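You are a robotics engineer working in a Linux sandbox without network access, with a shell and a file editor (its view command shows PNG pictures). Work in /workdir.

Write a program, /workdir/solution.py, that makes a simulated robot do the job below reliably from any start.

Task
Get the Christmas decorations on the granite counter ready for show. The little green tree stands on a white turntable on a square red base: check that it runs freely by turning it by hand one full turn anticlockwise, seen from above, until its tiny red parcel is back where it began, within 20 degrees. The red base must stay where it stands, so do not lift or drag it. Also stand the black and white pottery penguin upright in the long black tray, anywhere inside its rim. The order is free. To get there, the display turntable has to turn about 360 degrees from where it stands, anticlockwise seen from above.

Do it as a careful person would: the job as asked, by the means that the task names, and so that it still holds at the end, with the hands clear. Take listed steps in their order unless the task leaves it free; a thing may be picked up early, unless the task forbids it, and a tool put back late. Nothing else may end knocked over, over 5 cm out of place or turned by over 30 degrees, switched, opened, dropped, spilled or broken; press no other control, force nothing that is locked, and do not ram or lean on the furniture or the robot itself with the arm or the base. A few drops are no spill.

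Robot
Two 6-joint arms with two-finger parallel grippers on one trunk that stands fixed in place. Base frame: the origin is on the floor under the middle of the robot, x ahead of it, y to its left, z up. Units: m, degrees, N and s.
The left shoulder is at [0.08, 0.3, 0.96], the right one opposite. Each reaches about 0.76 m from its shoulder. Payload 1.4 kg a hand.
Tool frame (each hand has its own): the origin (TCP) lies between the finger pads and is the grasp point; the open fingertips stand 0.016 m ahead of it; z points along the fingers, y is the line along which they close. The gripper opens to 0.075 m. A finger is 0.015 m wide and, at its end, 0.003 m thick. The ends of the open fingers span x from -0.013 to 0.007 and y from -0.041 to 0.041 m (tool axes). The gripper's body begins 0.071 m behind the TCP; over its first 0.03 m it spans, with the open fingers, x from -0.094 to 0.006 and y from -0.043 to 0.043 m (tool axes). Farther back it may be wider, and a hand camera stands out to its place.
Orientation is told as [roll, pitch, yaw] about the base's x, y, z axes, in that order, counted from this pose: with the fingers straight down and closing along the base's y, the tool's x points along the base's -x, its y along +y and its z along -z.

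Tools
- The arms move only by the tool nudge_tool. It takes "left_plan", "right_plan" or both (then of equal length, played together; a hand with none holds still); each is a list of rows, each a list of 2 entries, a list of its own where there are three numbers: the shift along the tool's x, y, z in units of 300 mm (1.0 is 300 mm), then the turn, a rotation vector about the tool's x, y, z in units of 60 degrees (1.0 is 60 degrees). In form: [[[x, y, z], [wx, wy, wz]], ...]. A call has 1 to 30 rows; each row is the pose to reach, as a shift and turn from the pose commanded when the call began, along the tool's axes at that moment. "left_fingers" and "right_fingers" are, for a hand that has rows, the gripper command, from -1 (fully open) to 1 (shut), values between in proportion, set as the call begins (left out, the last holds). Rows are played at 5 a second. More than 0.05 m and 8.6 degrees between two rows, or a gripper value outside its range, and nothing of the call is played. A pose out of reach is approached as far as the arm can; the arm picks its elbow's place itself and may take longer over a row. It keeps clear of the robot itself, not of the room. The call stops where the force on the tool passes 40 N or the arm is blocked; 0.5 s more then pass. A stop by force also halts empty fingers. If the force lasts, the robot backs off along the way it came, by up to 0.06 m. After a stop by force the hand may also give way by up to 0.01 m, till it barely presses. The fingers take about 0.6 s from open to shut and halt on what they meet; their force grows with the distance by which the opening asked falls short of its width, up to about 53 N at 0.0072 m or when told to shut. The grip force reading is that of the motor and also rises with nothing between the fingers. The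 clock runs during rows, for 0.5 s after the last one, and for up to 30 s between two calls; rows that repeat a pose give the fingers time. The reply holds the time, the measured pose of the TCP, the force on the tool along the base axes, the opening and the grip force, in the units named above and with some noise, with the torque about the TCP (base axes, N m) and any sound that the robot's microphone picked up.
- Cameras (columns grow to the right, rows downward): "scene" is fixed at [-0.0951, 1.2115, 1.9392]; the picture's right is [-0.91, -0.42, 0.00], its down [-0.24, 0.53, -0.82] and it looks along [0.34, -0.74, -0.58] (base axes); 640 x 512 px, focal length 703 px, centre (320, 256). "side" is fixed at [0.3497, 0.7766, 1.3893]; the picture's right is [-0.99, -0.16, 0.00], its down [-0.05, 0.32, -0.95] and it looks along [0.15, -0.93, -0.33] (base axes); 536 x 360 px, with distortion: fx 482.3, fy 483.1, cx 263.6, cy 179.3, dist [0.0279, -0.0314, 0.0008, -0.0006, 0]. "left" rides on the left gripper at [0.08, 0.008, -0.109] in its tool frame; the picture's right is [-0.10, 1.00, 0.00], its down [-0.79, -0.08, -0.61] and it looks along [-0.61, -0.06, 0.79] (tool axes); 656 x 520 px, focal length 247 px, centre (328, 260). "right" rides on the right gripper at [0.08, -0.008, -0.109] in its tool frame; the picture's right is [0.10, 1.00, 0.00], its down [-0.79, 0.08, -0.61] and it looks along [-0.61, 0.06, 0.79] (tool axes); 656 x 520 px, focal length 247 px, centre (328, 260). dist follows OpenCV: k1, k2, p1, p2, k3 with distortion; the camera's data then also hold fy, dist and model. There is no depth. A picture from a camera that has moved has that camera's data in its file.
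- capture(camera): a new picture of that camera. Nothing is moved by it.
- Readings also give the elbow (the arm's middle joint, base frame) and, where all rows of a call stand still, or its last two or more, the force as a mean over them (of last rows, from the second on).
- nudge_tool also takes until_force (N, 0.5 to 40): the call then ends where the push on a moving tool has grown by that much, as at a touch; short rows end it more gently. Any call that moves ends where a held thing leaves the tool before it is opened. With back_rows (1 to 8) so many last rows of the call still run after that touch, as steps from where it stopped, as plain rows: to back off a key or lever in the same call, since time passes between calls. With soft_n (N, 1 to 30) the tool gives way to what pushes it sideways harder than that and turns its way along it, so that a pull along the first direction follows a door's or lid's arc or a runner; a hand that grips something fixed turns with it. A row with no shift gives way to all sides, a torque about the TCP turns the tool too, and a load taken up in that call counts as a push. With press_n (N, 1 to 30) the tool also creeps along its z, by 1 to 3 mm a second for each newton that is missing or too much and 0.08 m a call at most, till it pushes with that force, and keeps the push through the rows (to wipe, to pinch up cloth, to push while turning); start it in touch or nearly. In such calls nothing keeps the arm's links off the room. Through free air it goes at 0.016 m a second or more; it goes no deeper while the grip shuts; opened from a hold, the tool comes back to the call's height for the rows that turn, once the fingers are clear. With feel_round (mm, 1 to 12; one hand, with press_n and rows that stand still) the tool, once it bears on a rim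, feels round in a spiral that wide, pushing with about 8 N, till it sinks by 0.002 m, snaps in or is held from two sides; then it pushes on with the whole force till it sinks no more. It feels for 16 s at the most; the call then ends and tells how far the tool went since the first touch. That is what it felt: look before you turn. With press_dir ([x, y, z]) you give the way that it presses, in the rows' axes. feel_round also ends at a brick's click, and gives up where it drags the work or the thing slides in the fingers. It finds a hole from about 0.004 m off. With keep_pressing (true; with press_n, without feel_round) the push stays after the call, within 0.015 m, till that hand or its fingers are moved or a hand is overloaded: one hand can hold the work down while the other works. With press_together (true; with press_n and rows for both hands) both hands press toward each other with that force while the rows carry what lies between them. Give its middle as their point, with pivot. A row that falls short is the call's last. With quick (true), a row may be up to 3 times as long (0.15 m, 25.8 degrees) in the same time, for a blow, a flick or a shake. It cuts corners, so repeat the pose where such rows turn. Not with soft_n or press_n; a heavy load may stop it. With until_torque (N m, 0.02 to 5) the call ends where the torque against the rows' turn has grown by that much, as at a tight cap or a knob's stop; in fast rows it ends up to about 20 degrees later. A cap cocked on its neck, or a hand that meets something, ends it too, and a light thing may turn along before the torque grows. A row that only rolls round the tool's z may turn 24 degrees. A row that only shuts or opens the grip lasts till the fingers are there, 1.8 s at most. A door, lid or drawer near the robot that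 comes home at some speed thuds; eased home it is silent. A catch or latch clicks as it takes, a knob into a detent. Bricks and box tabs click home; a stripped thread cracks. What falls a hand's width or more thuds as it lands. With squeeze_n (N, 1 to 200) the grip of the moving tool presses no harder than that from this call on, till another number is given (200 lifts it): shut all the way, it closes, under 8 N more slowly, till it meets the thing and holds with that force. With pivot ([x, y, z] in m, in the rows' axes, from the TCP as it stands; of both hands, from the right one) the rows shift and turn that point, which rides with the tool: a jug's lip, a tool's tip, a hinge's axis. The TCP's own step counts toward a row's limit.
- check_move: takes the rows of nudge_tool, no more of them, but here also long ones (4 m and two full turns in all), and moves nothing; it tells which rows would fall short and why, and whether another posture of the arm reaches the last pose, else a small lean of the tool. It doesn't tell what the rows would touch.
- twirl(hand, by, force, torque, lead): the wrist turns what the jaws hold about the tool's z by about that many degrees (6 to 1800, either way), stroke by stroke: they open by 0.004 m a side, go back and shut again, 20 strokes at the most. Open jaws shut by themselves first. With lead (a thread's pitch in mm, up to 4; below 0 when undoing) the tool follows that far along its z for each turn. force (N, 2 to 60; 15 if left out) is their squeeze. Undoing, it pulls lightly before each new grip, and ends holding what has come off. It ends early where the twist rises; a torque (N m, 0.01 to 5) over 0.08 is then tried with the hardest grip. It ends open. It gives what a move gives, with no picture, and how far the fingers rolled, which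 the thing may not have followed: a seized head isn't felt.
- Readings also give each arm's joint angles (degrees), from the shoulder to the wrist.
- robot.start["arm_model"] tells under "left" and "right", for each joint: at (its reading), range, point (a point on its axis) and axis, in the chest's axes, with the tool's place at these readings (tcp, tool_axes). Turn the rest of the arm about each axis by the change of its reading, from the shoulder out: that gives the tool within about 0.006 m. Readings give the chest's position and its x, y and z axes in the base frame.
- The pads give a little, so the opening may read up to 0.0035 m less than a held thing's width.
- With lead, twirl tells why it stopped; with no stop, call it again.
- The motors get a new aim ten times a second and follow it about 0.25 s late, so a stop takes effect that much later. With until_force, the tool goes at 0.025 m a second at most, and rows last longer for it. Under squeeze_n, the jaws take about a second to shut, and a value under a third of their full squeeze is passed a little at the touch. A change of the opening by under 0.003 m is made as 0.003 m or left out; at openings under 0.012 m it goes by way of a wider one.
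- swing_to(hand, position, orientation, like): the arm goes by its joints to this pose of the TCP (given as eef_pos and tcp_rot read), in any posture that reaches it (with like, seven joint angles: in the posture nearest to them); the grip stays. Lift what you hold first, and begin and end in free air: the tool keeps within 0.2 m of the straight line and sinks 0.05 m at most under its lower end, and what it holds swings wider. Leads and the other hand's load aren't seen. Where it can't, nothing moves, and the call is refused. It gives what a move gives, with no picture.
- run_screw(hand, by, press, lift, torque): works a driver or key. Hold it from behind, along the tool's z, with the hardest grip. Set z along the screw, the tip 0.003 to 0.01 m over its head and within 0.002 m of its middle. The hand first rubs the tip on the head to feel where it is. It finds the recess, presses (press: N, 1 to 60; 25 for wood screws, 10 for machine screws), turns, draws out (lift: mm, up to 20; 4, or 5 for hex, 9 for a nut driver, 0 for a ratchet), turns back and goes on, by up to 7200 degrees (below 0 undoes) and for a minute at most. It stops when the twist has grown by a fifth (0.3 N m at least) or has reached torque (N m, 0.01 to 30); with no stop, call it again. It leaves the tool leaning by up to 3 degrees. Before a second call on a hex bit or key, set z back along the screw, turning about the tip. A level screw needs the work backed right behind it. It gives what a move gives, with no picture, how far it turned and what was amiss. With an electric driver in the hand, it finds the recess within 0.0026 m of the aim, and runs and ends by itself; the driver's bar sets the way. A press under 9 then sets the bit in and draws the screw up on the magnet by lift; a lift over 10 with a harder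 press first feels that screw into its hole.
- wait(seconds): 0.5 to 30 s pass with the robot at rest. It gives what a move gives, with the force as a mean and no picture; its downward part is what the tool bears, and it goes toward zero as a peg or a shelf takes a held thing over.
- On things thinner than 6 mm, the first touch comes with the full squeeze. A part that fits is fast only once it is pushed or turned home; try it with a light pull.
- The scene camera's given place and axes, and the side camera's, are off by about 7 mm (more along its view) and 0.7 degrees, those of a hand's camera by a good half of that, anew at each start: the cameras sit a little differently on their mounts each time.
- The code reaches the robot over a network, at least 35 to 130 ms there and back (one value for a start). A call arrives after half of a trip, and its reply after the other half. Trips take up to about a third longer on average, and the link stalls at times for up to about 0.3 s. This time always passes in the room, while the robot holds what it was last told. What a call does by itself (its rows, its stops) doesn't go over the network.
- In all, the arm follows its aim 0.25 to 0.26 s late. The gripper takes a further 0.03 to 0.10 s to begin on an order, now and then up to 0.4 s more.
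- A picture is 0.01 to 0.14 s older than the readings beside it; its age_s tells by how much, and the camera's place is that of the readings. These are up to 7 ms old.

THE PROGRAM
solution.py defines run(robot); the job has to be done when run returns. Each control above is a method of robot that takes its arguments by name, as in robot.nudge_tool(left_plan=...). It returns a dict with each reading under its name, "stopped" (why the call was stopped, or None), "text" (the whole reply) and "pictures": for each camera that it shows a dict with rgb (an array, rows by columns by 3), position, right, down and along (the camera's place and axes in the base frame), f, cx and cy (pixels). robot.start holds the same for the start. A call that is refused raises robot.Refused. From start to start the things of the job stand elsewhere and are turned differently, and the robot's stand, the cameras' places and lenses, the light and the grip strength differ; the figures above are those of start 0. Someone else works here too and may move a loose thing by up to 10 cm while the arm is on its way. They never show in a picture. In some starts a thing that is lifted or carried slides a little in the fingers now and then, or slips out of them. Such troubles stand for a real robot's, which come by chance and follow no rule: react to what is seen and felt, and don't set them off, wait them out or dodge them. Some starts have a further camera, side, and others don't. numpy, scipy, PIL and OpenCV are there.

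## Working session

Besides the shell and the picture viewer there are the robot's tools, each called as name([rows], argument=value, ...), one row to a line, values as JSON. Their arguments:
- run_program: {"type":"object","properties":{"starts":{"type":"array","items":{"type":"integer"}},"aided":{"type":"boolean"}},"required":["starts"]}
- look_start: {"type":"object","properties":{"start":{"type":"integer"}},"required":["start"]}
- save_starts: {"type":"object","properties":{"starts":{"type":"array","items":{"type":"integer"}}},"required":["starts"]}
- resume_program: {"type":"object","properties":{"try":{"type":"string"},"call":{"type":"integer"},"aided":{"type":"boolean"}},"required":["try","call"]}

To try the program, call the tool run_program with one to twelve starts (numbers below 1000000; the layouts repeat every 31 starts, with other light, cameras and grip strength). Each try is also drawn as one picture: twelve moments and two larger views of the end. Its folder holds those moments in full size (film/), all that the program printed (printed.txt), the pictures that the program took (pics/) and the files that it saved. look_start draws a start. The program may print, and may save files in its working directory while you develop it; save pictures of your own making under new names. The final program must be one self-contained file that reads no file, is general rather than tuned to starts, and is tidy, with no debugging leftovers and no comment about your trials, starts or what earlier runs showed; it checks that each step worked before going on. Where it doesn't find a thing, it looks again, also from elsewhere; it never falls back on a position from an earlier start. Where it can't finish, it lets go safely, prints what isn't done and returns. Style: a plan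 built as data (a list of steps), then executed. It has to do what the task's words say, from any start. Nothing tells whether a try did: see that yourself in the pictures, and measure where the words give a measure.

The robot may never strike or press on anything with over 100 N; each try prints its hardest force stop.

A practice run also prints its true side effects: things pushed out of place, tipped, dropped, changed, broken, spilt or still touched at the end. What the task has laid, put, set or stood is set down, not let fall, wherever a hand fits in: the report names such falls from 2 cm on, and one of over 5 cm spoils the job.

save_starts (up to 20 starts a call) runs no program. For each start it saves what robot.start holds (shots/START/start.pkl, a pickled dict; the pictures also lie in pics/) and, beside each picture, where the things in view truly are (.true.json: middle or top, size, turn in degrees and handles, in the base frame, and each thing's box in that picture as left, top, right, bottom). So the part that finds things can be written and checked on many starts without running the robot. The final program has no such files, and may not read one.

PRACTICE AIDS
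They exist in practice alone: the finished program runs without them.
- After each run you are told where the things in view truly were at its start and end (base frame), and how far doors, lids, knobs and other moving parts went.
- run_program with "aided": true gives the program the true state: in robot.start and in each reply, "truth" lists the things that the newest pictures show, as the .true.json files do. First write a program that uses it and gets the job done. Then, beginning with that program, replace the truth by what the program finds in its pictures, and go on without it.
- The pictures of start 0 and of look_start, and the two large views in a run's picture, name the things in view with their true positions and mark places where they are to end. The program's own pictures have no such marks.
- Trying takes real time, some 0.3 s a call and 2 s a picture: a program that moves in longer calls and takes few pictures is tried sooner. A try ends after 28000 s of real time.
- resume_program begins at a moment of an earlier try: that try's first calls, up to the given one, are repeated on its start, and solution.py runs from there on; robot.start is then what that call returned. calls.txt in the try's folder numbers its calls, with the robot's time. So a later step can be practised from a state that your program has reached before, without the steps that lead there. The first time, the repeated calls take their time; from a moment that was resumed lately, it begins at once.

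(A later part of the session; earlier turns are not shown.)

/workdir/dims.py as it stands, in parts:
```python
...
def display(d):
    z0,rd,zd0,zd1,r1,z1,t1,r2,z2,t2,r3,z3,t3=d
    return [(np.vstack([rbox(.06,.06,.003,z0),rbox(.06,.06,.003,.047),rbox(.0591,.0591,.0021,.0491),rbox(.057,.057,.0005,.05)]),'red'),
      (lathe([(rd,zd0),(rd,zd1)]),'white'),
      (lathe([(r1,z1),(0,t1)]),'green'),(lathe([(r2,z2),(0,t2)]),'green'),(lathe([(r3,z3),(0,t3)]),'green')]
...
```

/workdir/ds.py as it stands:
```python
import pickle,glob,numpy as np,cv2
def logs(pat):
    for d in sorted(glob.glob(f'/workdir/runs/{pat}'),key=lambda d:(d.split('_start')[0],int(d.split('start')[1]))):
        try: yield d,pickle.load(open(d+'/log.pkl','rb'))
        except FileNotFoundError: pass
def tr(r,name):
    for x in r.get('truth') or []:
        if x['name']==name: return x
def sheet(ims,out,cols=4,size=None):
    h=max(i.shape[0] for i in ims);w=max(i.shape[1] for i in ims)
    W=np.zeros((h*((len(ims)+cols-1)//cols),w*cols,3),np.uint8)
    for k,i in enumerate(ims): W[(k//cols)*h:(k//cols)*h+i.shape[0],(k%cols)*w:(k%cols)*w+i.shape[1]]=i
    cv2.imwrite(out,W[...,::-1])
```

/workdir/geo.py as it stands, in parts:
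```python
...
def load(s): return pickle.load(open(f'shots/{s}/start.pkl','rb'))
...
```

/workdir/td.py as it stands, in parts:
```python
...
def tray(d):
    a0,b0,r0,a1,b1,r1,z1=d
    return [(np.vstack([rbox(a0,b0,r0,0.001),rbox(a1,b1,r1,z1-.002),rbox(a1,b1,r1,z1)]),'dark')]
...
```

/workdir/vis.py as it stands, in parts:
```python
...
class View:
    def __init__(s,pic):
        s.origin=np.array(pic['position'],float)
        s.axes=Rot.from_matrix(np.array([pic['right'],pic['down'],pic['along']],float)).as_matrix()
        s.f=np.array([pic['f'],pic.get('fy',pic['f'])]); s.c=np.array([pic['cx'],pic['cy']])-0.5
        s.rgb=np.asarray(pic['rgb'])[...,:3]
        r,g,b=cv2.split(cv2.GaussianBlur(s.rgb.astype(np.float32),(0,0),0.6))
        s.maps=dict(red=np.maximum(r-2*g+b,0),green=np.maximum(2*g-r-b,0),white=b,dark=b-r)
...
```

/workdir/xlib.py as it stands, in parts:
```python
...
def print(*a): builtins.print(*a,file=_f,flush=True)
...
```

View /tmp/a.png

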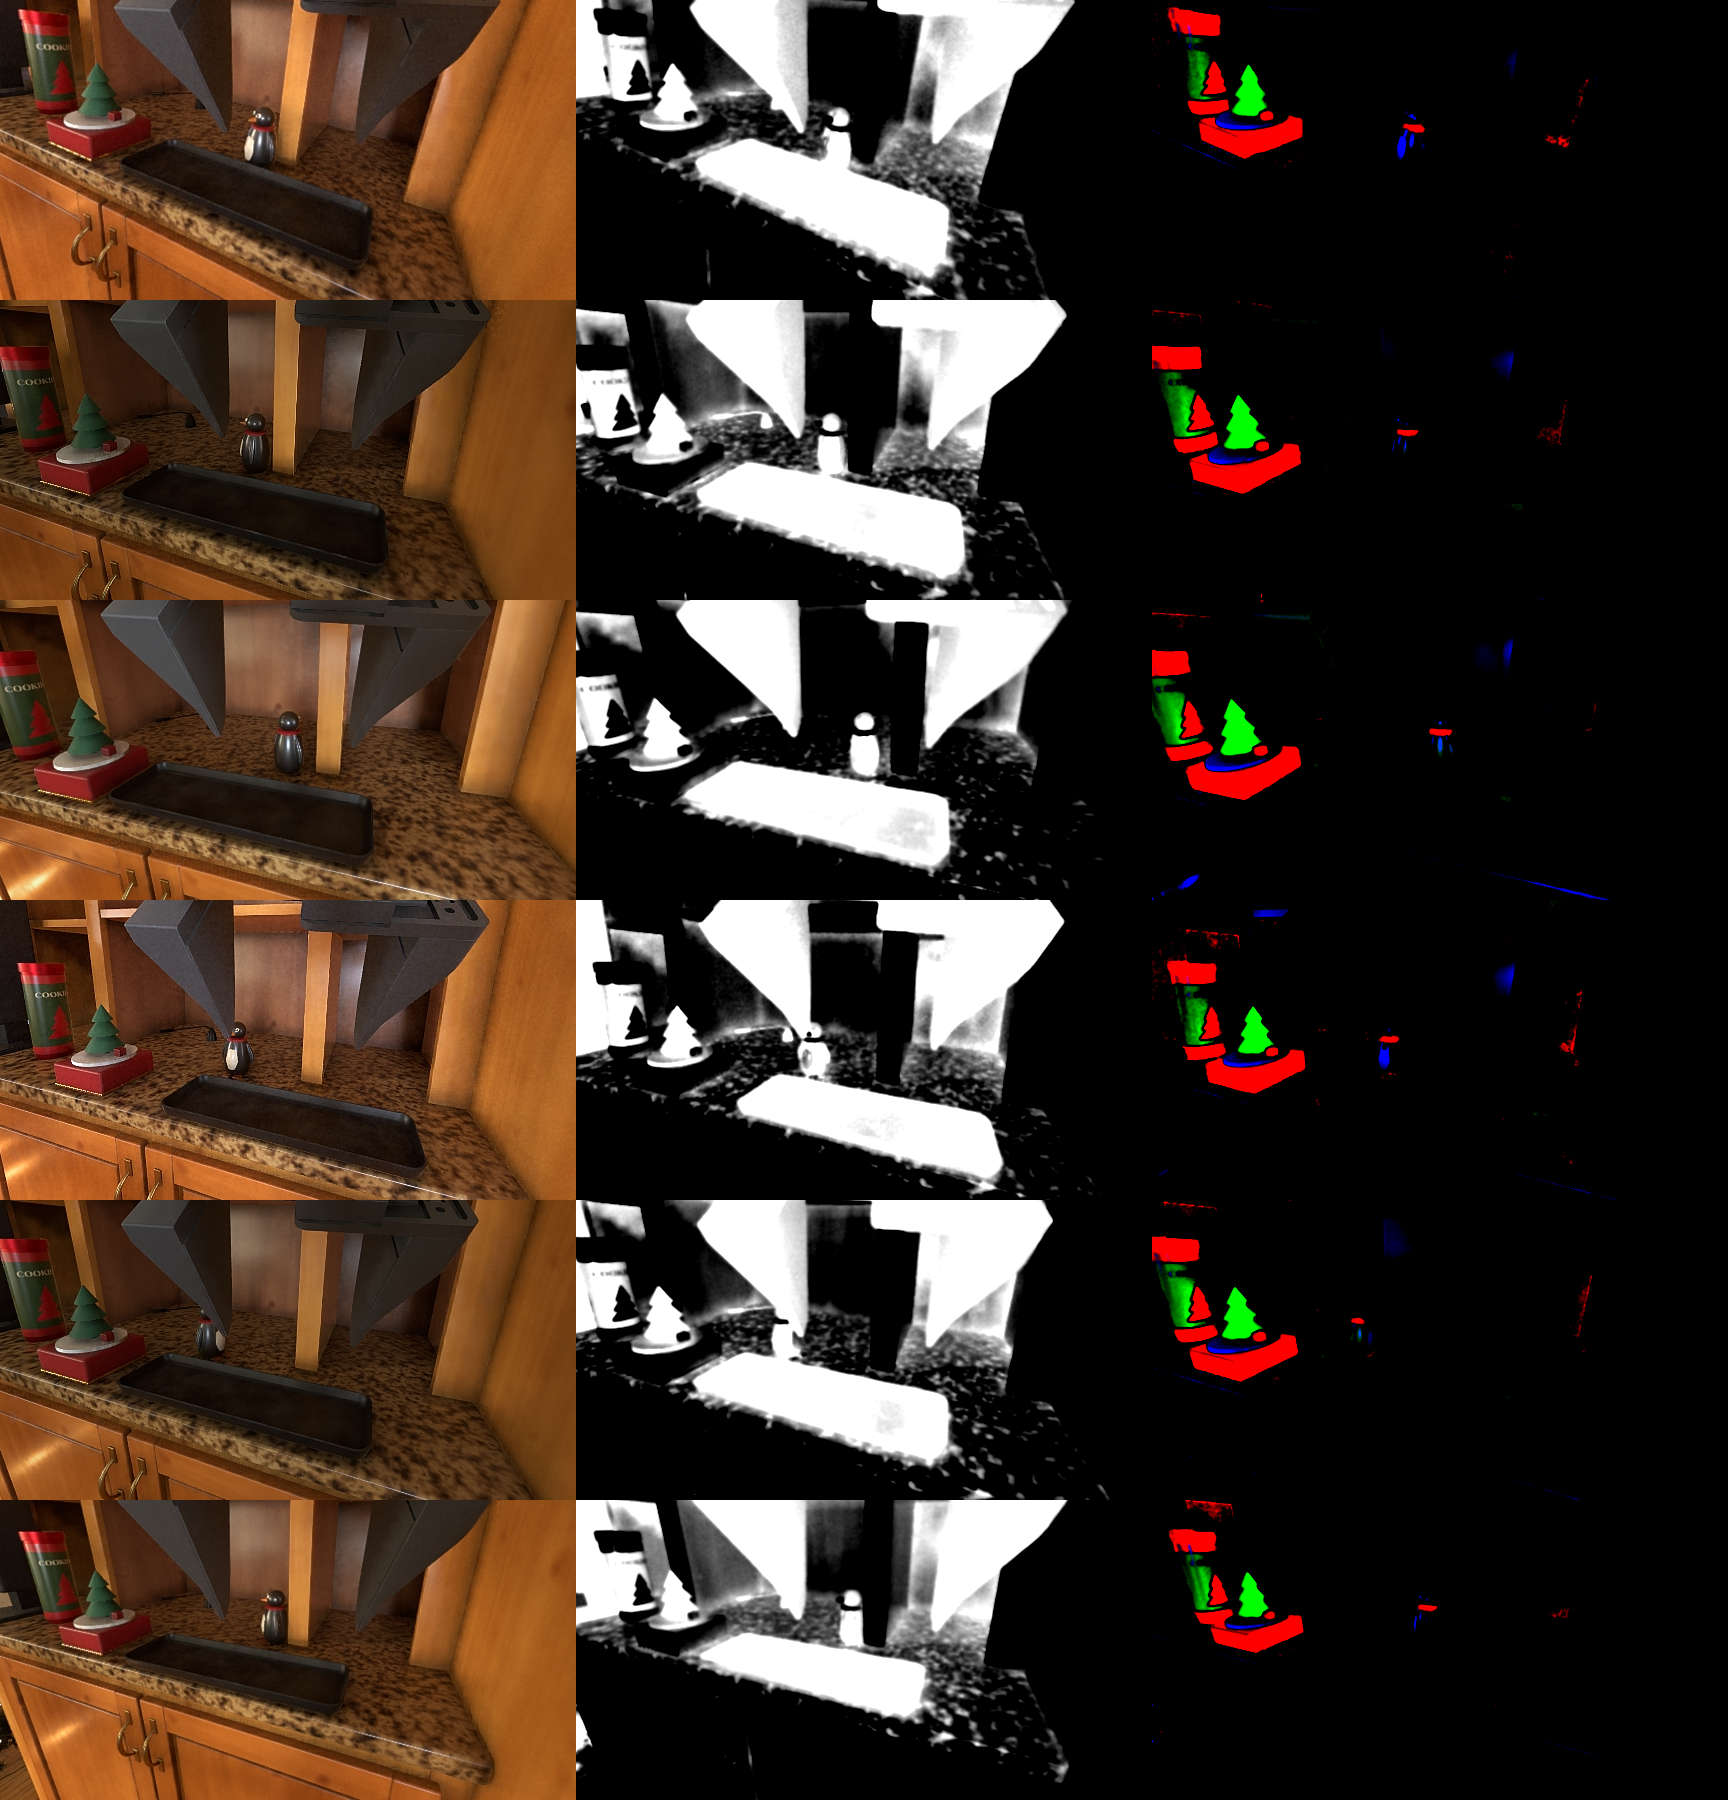

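```bash
mkdir -p /workdir/src && cd /workdir && cat > src/a_geometry.py <<'E'
"""Turn the little tree's turntable once round and stand the penguin in the tray.

The arm's own readings are only good to a few centimetres, so every contact is guided by the
camera on the same hand: the outline of each thing's shape is fitted to its picture.
Lengths are in metres and angles in degrees.
"""
from collections import namedtuple

import cv2
import numpy as np
from scipy.ndimage import map_coordinates
from scipy.optimize import least_squares
from scipy.spatial.transform import Rotation


class Trouble(Exception):
    """A step did not have the result that it should have."""


# ---------------------------------------------------------------- geometry

UP = np.array([0.0, 0.0, 1.0])
FINGERS_DOWN = np.diag([-1.0, 1.0, -1.0])


class Pose(namedtuple("Pose", "p R")):
    """A frame: its origin p, and its axes as the columns of R."""

    def to_base(self, points):
        return self.p + np.asarray(points) @ self.R.T

    def to_local(self, points):
        return (np.asarray(points) - self.p) @ self.R

    def shifted(self, by):
        return Pose(self.p + by, self.R)


def turn(vector):
    return Rotation.from_rotvec(vector).as_matrix()


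def turn_between(first, second):
    return Rotation.from_matrix(second @ first.T).as_rotvec()


def yaw(angle):
    return turn(np.radians(angle) * UP)


def heading(angle):
    return np.array([np.cos(np.radians(angle)), np.sin(np.radians(angle)), 0.0])


def bearing(vector):
    return np.degrees(np.arctan2(vector[1], vector[0]))


def wrap(angle):
    return (angle + 180) % 360 - 180


def normalised(vectors):
    return vectors / (np.linalg.norm(vectors, axis=-1, keepdims=True) + 1e-12)


def tool_axes(angles):
    return Rotation.from_euler("xyz", angles, degrees=True).as_matrix() @ FINGERS_DOWN


def pointing(azimuth, dip):
    """Tool axes with the fingers toward azimuth, dip below the level, and the camera beneath."""
    return tool_axes([0, dip - 90, azimuth])


def lathe(profile, corners=36):
    spokes = np.array([heading(a) for a in np.arange(corners) * 360 / corners])
    return np.vstack([radius * spokes + height * UP for radius, height in profile])


def rounded_plate(half_x, half_y, radius, height):
    corners = lathe([(radius, height)], 16) @ yaw(11.25).T
    return corners + np.sign(corners) * [half_x - radius, half_y - radius, 0]


def ball(radius, height):
    angles = np.radians(np.linspace(-90, 90, 17))
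    return lathe(zip(radius * np.cos(angles), height + radius * np.sin(angles)), 24)


def grid(xs, ys, zs):
    return np.array([[x, y, z] for x in xs for y in ys for z in zs], float)


def both_sides(points):
    return np.vstack([points, np.asarray(points) * [1, -1, 1]])


E
cat > src/b_things.py <<'E'
# ---------------------------------------------------------------- what the things look like

# parts:  convex pieces, back to front, each with the colour in which its outline shows
# probes: points that must (True) or must not (False) have a colour; those of a round thing
#         are given with x along the line of sight
# anchor: a point that has the first probes' colour, and the pixel stride of the search for it
# repeat: the turn about its axis after which the thing's outline is the same again
Thing = namedtuple("Thing", "name parts probes anchor stride round repeat")

COUNTER_HEIGHT = 0.934

DISC_TOP = 0.0578
DISC = lathe([(0.055, 0.052), (0.055, DISC_TOP)], 48)
CONES = [(0.0328, 0.0696, 0.125), (0.026, 0.0997, 0.1435), (0.0173, 0.1276, 0.160)]  # radius, foot, tip
TREE = [lathe([(radius, foot), (0, tip)], 48) for radius, foot, tip in CONES]
RED_BASE = np.vstack([rounded_plate(0.0594, 0.0594, 0.003, 0.0082), rounded_plate(0.0594, 0.0594, 0.003, 0.047),
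                      rounded_plate(0.0585, 0.0585, 0.0021, 0.0491), rounded_plate(0.0565, 0.0565, 0.0005, 0.05)])
DISPLAY = Thing(
    "tree display",
    parts=[(RED_BASE, "red"), (DISC, "white")] + [(cone, "green") for cone in TREE],
    probes=[(both_sides([[0, 0.021, 0.076], [0, 0.008, 0.085], [0, 0.015, 0.105], [0, 0.008, 0.133]]), "green", True),
            (both_sides([[0, 0.042, 0.085], [0, 0.034, 0.11], [0, 0.023, 0.14], [0, 0.004, 0.175]]), "green", False),
            (grid([-0.058], [-0.04, 0, 0.04], [0.015, 0.035]), "red", True),
            (grid([-0.046], [-0.012, 0, 0.012], [DISC_TOP]), "red", False),
            (grid([-0.046], [-0.012, 0, 0.012], [DISC_TOP]), "green", False)],
    anchor=[0, 0, 0.09], stride=4, round=True, repeat=90)

# Points that fill each parcel, in the turntable's frame with the red one on its x axis.
PARCELS = {"red": grid(*np.linspace([0.033, -0.005, 0.0595], [0.044, 0.005, 0.069], 5).T),
           "gold": grid(*np.linspace([-0.027, 0.031, 0.0595], [-0.019, 0.039, 0.066], 4).T)}

HEAD_RADIUS = 0.0194
HEAD = np.array([0, 0, 0.1016])
BODY = lathe([(0.0195, 0), (0.0241, 0.006), (0.0281, 0.015), (0.029, 0.028), (0.0295, 0.042),
              (0.0269, 0.058), (0.0239, 0.072), (0.0184, 0.083)])
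WING = np.vstack([lathe([(1, 0)], 8) * size + middle for size, middle in (
    ([0.004, 0.002, 0], [0, 0.0258, 0.0733]), ([0.005, 0.003, 0], [0, 0.0371, 0.0511]),
    ([0.003, 0.002, 0], [0, 0.0373, 0.0277]))])
PENGUIN = Thing(
    "penguin",
    parts=[(WING, "black"), (WING * [1, -1, 1], "black"), (BODY, "black"),
           (lathe([(0.0218, 0.0811), (0.0218, 0.0859)]), "red"), (ball(HEAD_RADIUS, HEAD[2]), "black")],
    probes=[(both_sides([[-0.021, 0.004, 0.0835], [-0.017, 0.012, 0.0835], [-0.011, 0.017, 0.0835]]), "red", True),
            (both_sides([[0, 0.03, 0.0835], [-0.022, 0.01, 0.071], [-0.016, 0.006, 0.098]]), "red", False),
            (both_sides([[0, 0.012, 0.1], [0, 0.007, 0.112]]), "black", True),
            (grid([0], [-0.018, 0, 0.018], [0.02, 0.035, 0.05]), "black", True),
            (both_sides([[0, 0.028, 0.1], [0, 0.021, 0.12], [0, 0.004, 0.131], [0, 0.035, 0.085]]), "black", False)],
    anchor=[-0.021, 0, 0.0835], stride=2, round=True, repeat=180)

TRAY_FLOOR, TRAY_RIM = 0.004, 0.022
TRAY_INSIDE = np.array([0.193, 0.053])
TRAY = Thing(
    "tray",
    parts=[(np.vstack([rounded_plate(0.194, 0.055, 0.014, 0.001), rounded_plate(0.2, 0.06, 0.02, 0.02),
                       rounded_plate(0.2, 0.06, 0.02, TRAY_RIM)]), "matt")],
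    probes=[(grid(np.linspace(-0.18, 0.18, 9), [-0.045, 0, 0.045], [0.011]), "black", True),
            (grid(np.linspace(-0.18, 0.18, 9), [-0.085], [0.011]), "black", False),
            (grid(np.linspace(-0.18, 0.18, 9), [0.085], [0.011]), "black", False),
            (grid([-0.225, 0.225], [-0.04, 0, 0.04], [0.011]), "black", False)],
    anchor=[0, 0, 0.011], stride=7, round=False, repeat=180)

# A finger's outline as its hand's camera sees it, in the tool frame with the gripper shut.
FINGER_EDGE = np.array([[-0.0399, 0, -0.0348], [-0.0177, 0, 0.0001], [-0.0049, 0, 0.0144], [0.0053, 0, 0.0142],
                        [0.0069, 0.0021, 0.0133], [0.0084, 0.0061, -0.0159], [0.0089, 0.0202, -0.0508]])
FINGER = np.vstack([FINGER_EDGE, grid([-0.06, 0.011], [0, 0.028], [-0.062])])
GRIPPER_BODY = grid([-0.094, 0.012], [-0.045, 0.045], [-0.058, -0.14])


E
cat > src/c_vision.py <<'E'
# ---------------------------------------------------------------- seeing

Sighting = namedtuple("Sighting", "pose quality")


def ramp(values, low, high):
    return np.clip((values - low) / (high - low), 0, 1)


class View:
    """A picture, taken from a camera whose axes are the picture's right, down and along."""

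    def __init__(self, picture, camera, in_front=()):
        self.camera = camera
        self.focal = picture["f"]
        self.centre = np.array([picture["cx"], picture["cy"]]) - 0.5
        self.rgb = np.asarray(picture["rgb"])[..., :3].astype(np.float32)
        self.size = np.array(self.rgb.shape[1::-1])
        self.hidden = cv2.dilate(self.silhouette(in_front), np.ones((7, 7), np.uint8)) > 0
        r, g, b = cv2.split(cv2.GaussianBlur(self.rgb, (0, 0), 0.7))
        log_r, log_g, log_b = np.log([r + 10, g + 10, b + 10])
        warmth = (r - b) / max(np.percentile((r - b)[~self.hidden], 60), 10)
        white = ramp(b / np.median(g[~self.hidden]), 1.3, 2.2) * ramp(log_b - log_r, -0.65, -0.45)
        red = ramp(log_r - 2 * log_g + log_b, 0.2, 0.55)
        self.colours = {"red": red, "green": ramp(log_g - log_r, 0, 0.2),
                        "black": np.maximum(ramp(warmth, 0.7, 0.3), white) * (1 - red),
                        "gold": ramp(log_g - log_b, 0.35, 0.6) * ramp(log_r - log_g, -0.1, 0.05)}
        self.contrasts = {"red": np.maximum(r - 2 * g + b, 0), "green": np.maximum(2 * g - r - b, 0), "white": b,
                          "grey": b - r, "black": 70 * ramp(warmth, 1.0, 0), "matt": 50 * ramp(warmth, 0.65, 0.2)}

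    def project(self, points):
        local = self.camera.to_local(points)
        return self.centre + self.focal * local[..., :2] / np.maximum(local[..., 2:], 1e-3)

    def rays(self, pixels):
        return normalised(np.column_stack([(pixels - self.centre) / self.focal, np.ones(len(pixels))]) @ self.camera.R.T)

    def silhouette(self, solids):
        mask = np.zeros(self.size[::-1], np.uint8)
        for solid in solids:
            cv2.fillConvexPoly(mask, cv2.convexHull(np.round(self.project(solid)).astype(np.int32)), 1)
        return mask

    def pick(self, image, pixels):
        index = np.clip(np.round(pixels).astype(int), 0, self.size - 1)
        return image[index[..., 1], index[..., 0]]

    def shows(self, pixels, border=0):
        return ((pixels > border) & (pixels < self.size - 1 - border)).all(-1) & ~self.pick(self.hidden, pixels)

    def edges(self, colour, pixels, normals, reach):
        """Where the colour falls off most within reach along each normal, and how steeply."""
        steps = np.arange(-reach - 2.5, reach + 2.51, 0.5)
        line = pixels[:, None] + steps[:, None] * normals[:, None]
        values = map_coordinates(self.contrasts[colour], [line[..., 1], line[..., 0]], order=1, mode="nearest")
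        kernel = np.array([0.3, 0.7, 1, 1, 0, -1, -1, -0.7, -0.3]) / 3
        fall = np.lib.stride_tricks.sliding_window_view(values, len(kernel), axis=1) @ kernel
        steps = steps[4:-4]
        best = np.argmax((fall * np.exp(-0.5 * (steps / (1.5 * reach)) ** 2))[:, 1:-1], axis=1) + 1
        before, peak, after = (fall[np.arange(len(pixels)), best + k] for k in (-1, 0, 1))
        offset = steps[best] + 0.5 * np.clip(0.5 * (before - after) / np.minimum(before - 2 * peak + after, -1e-6), -1, 1)
        return pixels + normals * offset[:, None], peak


def calibrate(picture, tool, opening):
    """The hand camera's true pose in the tool frame, from where the open fingers appear in it."""
    axes = Rotation.from_matrix(np.array([picture[key] for key in ("right", "down", "along")]).T).as_matrix()
    view = View(picture, Pose(tool.to_local(picture["position"]), tool.R.T @ axes))
    counts = [14, 5, 3, 2, 7, 16]
    points = np.vstack([a + (b - a) * (np.arange(n)[:, None] + 0.5) / n
                        for a, b, n in zip(FINGER_EDGE, FINGER_EDGE[1:], counts)])
    points = both_sides(points + [0, opening / 2, 0])
    tangents = both_sides(np.repeat(np.diff(FINGER_EDGE, axis=0), counts, axis=0))
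    outward = np.repeat([1, -1], sum(counts))[:, None]
    spread = np.repeat([0.006, 0.012], 3)

    def seen(model, change):
        return view.project(Pose(change[:3], turn(change[3:])).to_base(model))

    change = np.zeros(6)
    for reach in (22, 16, 10, 6, 4, 3, 2, 2):
        pixels = seen(points, change)
        normals = normalised(seen(points + 0.01 * tangents, change) - pixels)[:, ::-1] * [1, -1] * outward
        targets, strength = view.edges("grey", pixels, normals, reach)
        clear = strength > 15
        change = least_squares(lambda x: np.r_[((seen(points, x) - targets) * normals).sum(1)[clear], x / spread],
                               change, loss="cauchy", f_scale=0.3 * reach, x_scale=1e-3).x
    if np.mean(clear & (np.linalg.norm(targets - pixels, axis=1) < 1)) < 0.5:
        return view.camera
    fingers = Pose(change[:3], turn(change[3:]))
    return Pose(fingers.to_local(view.camera.p), fingers.R.T @ view.camera.R)


def outline(view, thing, pose):
    """The thing's visible outline: for each part its colour, points on it and outward normals."""
    labels = np.full(view.size[::-1], -1, np.int8)
    hulls = []
    for k, (points, _) in enumerate(thing.parts):
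        pixels = np.clip(view.project(pose.to_base(points)), -3000, 3000)
        order = cv2.convexHull(pixels.astype(np.float32), returnPoints=False)[:, 0]
        cv2.fillConvexPoly(labels, np.round(pixels[order] * 16).astype(np.int32), k, shift=4)
        hulls.append((points[order], pixels[order]))
    for k, (points, corners) in enumerate(hulls):
        colour = thing.parts[k][1]
        sides = np.roll(corners, -1, axis=0) - corners
        lengths = np.linalg.norm(sides, axis=1) + 1e-9
        starts = np.r_[0, np.cumsum(lengths)]
        marks = np.arange(1.5, starts[-1], 3.0)
        side = np.searchsorted(starts, marks, "right") - 1
        share = ((marks - starts[side]) / lengths[side])[:, None]
        samples = points[side] + share * (np.roll(points, -1, axis=0) - points)[side]
        pixels = view.project(pose.to_base(samples))
        normals = normalised(sides[side])[:, ::-1] * [1, -1]
        normals *= np.sign(((pixels - corners.mean(0)) * normals).sum(1))[:, None]
        beyond = view.pick(labels, pixels + 2 * normals)
        alike = [i for i, part in enumerate(thing.parts) if part[1] == colour]
        keep = (view.shows(pixels, 4) & (view.pick(labels, pixels - 1.5 * normals) == k)
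                & (beyond < k) & ~np.isin(beyond, alike))
        if keep.any():
            yield colour, samples[keep], normals[keep]


def fit(view, thing, guess, reaches, shift=0.02, lean=4.0, spin=10.0):
    """Lay the thing's outline on the picture's edges, about within shift, lean and spin of the guess."""
    spread = np.r_[np.broadcast_to(shift, 3), np.radians([lean, lean, spin])]
    change, quality = np.zeros(6), 0.0

    def posed(x):
        return Pose(guess.p + x[:3], guess.R @ turn(x[3:]))

    def misfit(x):
        return ((view.project(posed(x).to_base(points)) - targets) * normals).sum(1)

    for reach in reaches:
        found = [(samples, out, *view.edges(colour, view.project(posed(change).to_base(samples)), out, reach))
                 for colour, samples, out in outline(view, thing, posed(change))]
        if sum(len(part[0]) for part in found) < 20:
            return Sighting(guess, 0.0)
        points, normals, targets, strength = (np.concatenate(column) for column in zip(*found))
        clear = strength > 6
        for _ in range(4):
            error = misfit(change)
            slope = np.stack([(misfit(change + 1e-6 * e) - error) / 1e-6 for e in np.eye(6)], axis=1)
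            weight = clear / (1 + (error / (0.3 * reach)) ** 2) / max(1, 0.5 * reach) ** 2
            change = change - np.linalg.solve(slope.T @ (weight[:, None] * slope) + np.diag(spread ** -2.0),
                                              slope.T @ (weight * error) + change / spread ** 2)
        quality = np.mean(clear & (np.abs(error) < 1.5))
    return Sighting(posed(change), quality)


def facing(rays, axis):
    """Frames with z along the axis and x as nearly along each ray as can be."""
    across = normalised(np.cross(axis, rays))
    return np.stack([np.cross(across, axis), across, np.broadcast_to(axis, across.shape)], axis=-1)


def likeness(view, thing, origins, frames):
    """From 0 to 1 for each pose: how well the colours at the thing's probes agree."""
    score = np.ones(len(origins))
    for k, (points, colour, wanted) in enumerate(thing.probes):
        pixels = view.project(origins[:, None] + points @ frames.transpose(0, 2, 1))
        shown = view.shows(pixels)
        agree = view.pick(view.colours[colour], pixels)
        agree = np.where(shown, agree if wanted else 1 - agree, 0.3 if k == 0 else 0.6)
        score *= agree.mean(1)
    return score


def likeness_at(view, thing, pose):
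    ray = pose.to_base(thing.anchor) - view.camera.p
    frames = facing(ray[None], pose.R[:, 2]) if thing.round else pose.R[None]
    return likeness(view, thing, pose.p[None], frames)[0]


def candidates(view, thing):
    """The few poses on the counter, anywhere in the picture, whose colours agree best."""
    usable = (view.colours[thing.probes[0][1]] > 0.5) & ~view.hidden
    rays = view.rays(np.argwhere(usable[::thing.stride, ::thing.stride])[:, ::-1] * thing.stride)
    ranges = 0.09 * 1.05 ** np.arange(44)
    anchors = view.camera.p + rays[:, None] * ranges[:, None]
    ray, step = np.nonzero(np.abs(anchors[..., 2] - thing.anchor[2] - COUNTER_HEIGHT) < 0.025 + 0.08 * ranges)
    if not len(ray):
        return []
    choices = [facing(rays[ray], UP)] if thing.round else \
        [np.broadcast_to(yaw(a), (len(ray), 3, 3)) for a in range(0, thing.repeat, 10)]
    origins = [anchors[ray, step] - frames @ thing.anchor for frames in choices]
    scores = np.concatenate([likeness(view, thing, *each) for each in zip(origins, choices)])
    origins, frames, best = np.concatenate(origins), np.concatenate(choices), []
    while len(best) < 3 and scores.max() > 0.12:
        k = np.argmax(scores)
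        best.append(Pose(origins[k], frames[k]))
        scores[np.linalg.norm(origins - origins[k], axis=1) < 0.03] = 0
    return best


def believable(view, thing, sighting):
    return sighting.quality > 0.4 and likeness_at(view, thing, sighting.pose) > 0.15


def find(view, thing, expected=None):
    """The thing's pose, sought first where it is expected and then all over the picture, or None."""
    if expected is not None:
        sighting = fit(view, thing, expected, (9, 6, 4, 3, 2, 2))
        if believable(view, thing, sighting):
            return sighting.pose
    spins = range(0, thing.repeat, 30) if thing.round else [0]
    sightings = [fit(view, thing, Pose(pose.p, pose.R @ yaw(spin)), (10, 7, 5, 3, 2), spin=15)
                 for pose in candidates(view, thing) for spin in spins]
    sightings = [s for s in sightings if believable(view, thing, s)]
    if not sightings:
        return None
    return max(sightings, key=lambda s: s.quality ** 2 * likeness_at(view, thing, s.pose)).pose


def parcel_angle(view, display):
    """The red parcel's bearing on the display, from both parcels against the disc and the tree, or None."""
    backdrop = cv2.erode(view.silhouette([display.to_base(solid) for solid in TREE + [DISC]]), np.ones((3, 3), np.uint8))
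    angles = np.arange(0, 360, 1.5)
    spins = np.array([yaw(a) for a in angles])
    eye = display.to_local(view.camera.p)
    score = np.zeros(len(angles))
    for colour, parcel in PARCELS.items():
        points = parcel @ spins.transpose(0, 2, 1)
        path = points[..., None, :] + normalised(eye - points)[..., None, :] * np.arange(0, 0.12, 0.003)[:, None]
        out, height = np.hypot(path[..., 0], path[..., 1]), path[..., 2]
        screened = np.any([(height > foot) & (out < radius * (tip - height) / (tip - foot))
                           for radius, foot, tip in CONES], axis=(0, -1))
        pixels = view.project(display.to_base(points))
        counted = ~screened & view.shows(pixels) & (view.pick(backdrop, pixels) > 0)
        score += np.mean(counted * (2 * view.pick(view.colours[colour], pixels) - 1), axis=1)
    if score.max() < 0.15:
        return None
    offsets = wrap(angles - angles[np.argmax(score)])
    return angles[np.argmax(score)] + np.average(offsets, weights=np.maximum(score - 0.7 * score.max(), 0) * (abs(offsets) < 30))


E
cat > off.py <<'E'
import sys,time
from ds import *
exec(''.join(open(f'/workdir/src/{n}.py').read() for n in('a_geometry','b_things','c_vision')))
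np.set_printoptions(precision=4,suppress=True,linewidth=170)
def toolpose(r,h): return Pose(np.array(r[h+'_eef_pos']),tool_axes(r[h+'_tcp_rot']))
def cals(st): return {h:calibrate(st['pictures'][h],toolpose(st,h),st[h+'_width']) for h in('left','right')}
def mkview(r,h,cal):
    T=toolpose(r,h); w=r[h+'_width']; f=FINGER+[0,w/2,0]
    v=View(r['pictures'][h],Pose(T.to_base(cal.p),T.R@cal.R),[T.to_base(s) for s in(f,f*[1,-1,1],GRIPPER_BODY)]); v.tool=T; return v
def draw(v,items,size=400,pad=25,full=False):
    U=[v.project(p.to_base(s)) for th,p in items if p is not None for _,s,_ in outline(v,th,p)]
    U=np.vstack(U) if U else np.array([[0,0],[656,520.]])
    c=(U.min(0)+U.max(0))/2; h=(U.max(0)-U.min(0)).max()/2+pad
    if full: c=np.array([328,260]);h=328
    k=size/2/h
    im=cv2.warpAffine(v.rgb,np.array([[k,0,size/2-k*c[0]],[0,k,size/2-k*c[1]]]),(size,size),flags=cv2.INTER_LINEAR)
    im=(255*(np.clip(im,0,255)/255)**.7).astype(np.uint8)
    for u in U: cv2.circle(im,tuple(np.round((u-c)*k+size/2).astype(int)),1 if k>1.5 else 0,(0,255,255),-1)
    return np.ascontiguousarray(im[::-1,::-1])
NAMES={'tree display':'turning tree display','penguin':'pottery penguin','tray':'long black tray'}
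E
cat > t1.py <<'E'
from off import *
ims=[]
for dd,L in logs('004_*'):
    st=pickle.load(open(dd+'/start.pkl','rb')); cal=cals(st)
    for j in (0,1,8):
        h=L[j][1]; v=mkview(L[j][2],h,cal[h]); o=[];it=[]
        for th in(DISPLAY,PENGUIN,TRAY):
            t0=time.time(); p=find(v,th); T=tr(L[j][2],NAMES[th.name]); it.append((th,p))
            if p is None: o.append(f'{th.name[:4]} NONE'+' '*28); continue
            s=fit(v,th,p,(2,)); e=p.p-[*T['centre'][:2],.934] if T else p.p
            o.append(f"{th.name[:4]} q{s.quality:.2f} l{likeness_at(v,th,p):.2f} {(e*1000).round().astype(int)!s:14} {time.time()-t0:.1f}s")
        print(dd[-3:],j,*o,sep=' | ')
        if j==1: ims.append(draw(v,it,500))
sheet([i[100:400] for i in ims],'/tmp/a.png',3)
E
python t1.py
```

```text
rt1 | 0 | tree q0.98 l1.00 [-2  4 -5]     0.4s | peng q0.82 l0.86 [ 11  -3 -12]  0.7s | tray NONE                            
rt1 | 1 | tree q0.94 l0.90 [25 18 41]     0.3s | peng q0.66 l0.65 [36 17  7]     0.6s | tray NONE                            
rt1 | 8 | tree q0.95 l0.79 [11 20 40]     0.3s | peng q0.62 l0.65 [16 19  9]     0.7s | tray q0.76 l0.46 [15 44  4]     1.2s
rt3 | 0 | tree q0.97 l0.82 [-4  0 -9]     0.4s | peng q0.93 l0.73 [  6 -13 -24]  0.6s | tray q0.91 l0.47 [ -6  -1 -16]  1.4s
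rt3 | 1 | tree q0.95 l0.98 [30 11  8]     0.3s | peng q0.70 l0.54 [11 -7 11]     0.6s | tray q0.73 l0.26 [-13  -4  24]  1.2s
rt3 | 8 | tree q0.92 l0.92 [19 10 13]     0.3s | peng q0.81 l0.56 [16  4  7]     0.6s | tray q0.87 l0.28 [18 13  2]     1.5s
rt5 | 0 | tree q0.97 l1.00 [-4  1 -9]     0.2s | peng q0.78 l0.59 [ 26 -16 -22]  0.5s | tray q0.87 l0.42 [ 6 -3 -5]     0.9s
rt5 | 1 | tree q0.96 l0.91 [-4  3 -8]     0.2s | peng q0.83 l0.61 [ 7  4 -6]     0.4s | tray q0.68 l0.20 [-44 -28  32]  1.2s
rt5 | 8 | tree q0.95 l0.95 [-1 -1 -5]     0.2s | peng q0.82 l0.44 [ 2  0 -2]     0.5s | tray q0.64 l0.38 [ 27  27 -20]  1.0s
rt7 | 0 | tree q0.97 l0.55 [  1 -11   5]  0.2s | peng q0.91 l0.79 [  5 -17  10]  0.3s | tray q0.87 l0.19 [-28  15  28]  0.7s
rt7 | 1 | tree q0.97 l0.37 [7 7 9]        0.2s | peng q0.92 l0.62 [22  5 -6]     0.3s | tray q0.73 l0.53 [-26  30  19]  0.8s
rt7 | 8 | tree q0.97 l0.63 [ 7  5 12]     0.2s | peng q0.93 l0.70 [14  5  1]     0.5s | tray NONE                            
rt8 | 0 | tree q0.98 l1.00 [7 0 7]        0.2s | peng q0.95 l0.91 [8 0 4]        0.4s | tray q0.89 l0.46 [11 -4  3]     0.9s
rt8 | 1 | tree q0.96 l0.70 [-11   5 -11]  0.2s | peng q0.94 l0.75 [ 9 16  7]     0.3s | tray q0.78 l0.46 [-17 -34  20]  0.8s
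rt8 | 8 | tree q0.94 l0.96 [ -3  -9 -14]  0.3s | peng q0.88 l0.78 [ 6 -1 10]     0.7s | tray q0.89 l0.34 [13 -9  1]     1.6s
t11 | 0 | tree q0.98 l0.53 [17  2 12]     0.3s | peng q0.81 l0.45 [ 56 -15  13]  0.6s | tray q0.87 l0.32 [19 18 32]     1.1s
t11 | 1 | tree q0.98 l0.63 [-4  1 -8]     0.2s | peng q0.83 l0.67 [-2  0 -3]     0.5s | tray q0.90 l0.86 [ 7  0 -2]     1.1s
t11 | 8 | tree q0.97 l0.57 [ -3  -5 -10]  0.2s | peng q0.89 l0.59 [ 2 -5 -6]     0.5s | tray NONE                            
t13 | 0 | tree q0.96 l0.95 [-1  1 -5]     0.3s | peng NONE                             | tray q0.83 l0.51 [-7 13 -6]     0.8s
t13 | 1 | tree q0.97 l0.97 [-27   1 -37]  0.2s | peng q0.91 l0.26 [ -6  11 -40]  0.3s | tray q0.56 l0.18 [-70 -53  30]  0.9s
t13 | 8 | tree q0.97 l0.90 [-26   3 -38]  0.2s | peng q0.85 l0.33 [  2  14 -44]  0.3s | tray q0.54 l0.17 [-86 -45  40]  0.9s
t14 | 0 | tree q0.98 l0.90 [-14  -5 -25]  0.4s | peng q0.95 l0.84 [-20  -6 -33]  0.7s | tray q0.68 l0.80 [-18  -4 -22]  1.3s
t14 | 1 | tree q0.84 l0.89 [24 27 39]     0.3s | peng q0.98 l0.53 [17 15 41]     0.5s | tray q0.69 l0.21 [-17 -18  55]  0.6s
t14 | 8 | tree q0.77 l0.75 [17 31 37]     0.2s | peng q0.88 l0.64 [ 9 17 34]     0.4s | tray q0.87 l0.45 [15 17 27]     1.0s
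t16 | 0 | tree q0.98 l1.00 [2 4 0]        0.2s | peng q0.84 l0.29 [ 31  -6 -19]  0.4s | tray q0.70 l0.52 [-12  18   0]  0.7s
t16 | 1 | tree q0.95 l0.83 [6 7 4]        0.2s | peng NONE                             | tray q0.72 l0.27 [-30 -15  32]  0.8s
t16 | 8 | tree q0.94 l0.97 [5 6 9]        0.2s | peng q0.78 l0.71 [10 11 11]     0.4s | tray NONE                            
t20 | 0 | tree q0.96 l0.37 [ 13 -14  23]  0.2s | peng q0.91 l0.89 [ 23 -15  39]  0.3s | tray q0.46 l0.52 [270 170 -18]  0.7s
t20 | 1 | tree q0.98 l0.60 [ 5 11 15]     0.2s | peng q0.91 l0.91 [ 5 13  8]     0.3s | tray q0.93 l0.81 [ 7 10  7]     0.7s
t20 | 8 | tree q0.97 l0.67 [ 4  6 14]     0.2s | peng q0.95 l0.64 [ 3  8 10]     0.5s | tray NONE                            
t26 | 0 | tree q0.97 l0.82 [ -3   1 -16]  0.2s | peng q0.73 l0.57 [-18  -9 -35]  0.4s | tray q0.70 l0.51 [-52  63   2]  1.0s
t26 | 1 | tree q0.94 l0.82 [28 -2  9]     0.2s | peng q0.91 l0.76 [ 21 -12  26]  0.4s | tray NONE                            
t26 | 8 | tree q0.93 l0.80 [34  6 26]     0.2s | peng q0.83 l0.47 [40  5 35]     0.4s | tray q0.93 l0.37 [27  3 27]     1.2s
t30 | 0 | tree q0.97 l1.00 [7 0 8]        0.2s | peng q0.78 l0.53 [ 32 -24  -1]  0.4s | tray q0.69 l0.42 [ 7 10  9]     0.8s
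t30 | 1 | tree q0.96 l0.80 [12 -1 -4]     0.2s | peng q0.69 l0.38 [ 12  -5 -17]  0.3s | tray NONE                            
t30 | 8 | tree q0.95 l0.88 [11  1  1]     0.2s | peng q0.81 l0.74 [  3  -1 -13]  0.5s | tray q0.69 l0.42 [-5  4  4]     1.9s
```

```bash
cd /workdir && cat > t2.py <<'E'
from off import *
ims=[]
for dd,L in logs('004_*'):
    st=pickle.load(open(dd+'/start.pkl','rb')); cal=cals(st)
    for j in (1,8):
        if (dd.split('start')[1],j) not in(('1',1),('7',8),('13',1),('26',1),('20',8),('5',1)): continue
        h=L[j][1]; v=mkview(L[j][2],h,cal[h]); c=candidates(v,TRAY)
        r,g,b=cv2.split(v.rgb); print(dd,np.percentile((r-b)[~v.hidden],[10,20,40,60,80]),[round(likeness_at(v,TRAY,p),2) for p in c])
        ims.append(draw(v,[(TRAY,p) for p in c[:1]],560,full=True)[200:500])
        for m in(v.colours['black']*255,v.contrasts['matt']*5): ims.append(cv2.resize(np.dstack([m]*3).astype(np.uint8),(560,444))[::-1,::-1][142:442])
sheet(ims,'/tmp/a.png',3)
E
python t2.py
```

```text
/workdir/runs/004_start1 [ 23.  51.  82. 128. 140.] [np.float64(0.21), np.float64(0.21), np.float64(0.2)]
/workdir/runs/004_start5 [ 16.  37.  58.  91. 103.] [np.float64(0.3), np.float64(0.26), np.float64(0.26)]
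/workdir/runs/004_start7 [ 22.  29.  55.  67. 107.] [np.float64(0.49), np.float64(0.47), np.float64(0.46)]
/workdir/runs/004_start13 [ 20.  49.  78. 125. 139.] [np.float64(0.32), np.float64(0.31), np.float64(0.3)]
/workdir/runs/004_start20 [20. 26. 48. 57. 73.] [np.float64(0.53), np.float64(0.52), np.float64(0.48)]
/workdir/runs/004_start26 [ 22.  50.  87. 123. 138.] [np.float64(0.25), np.float64(0.22), np.float64(0.21)]
```

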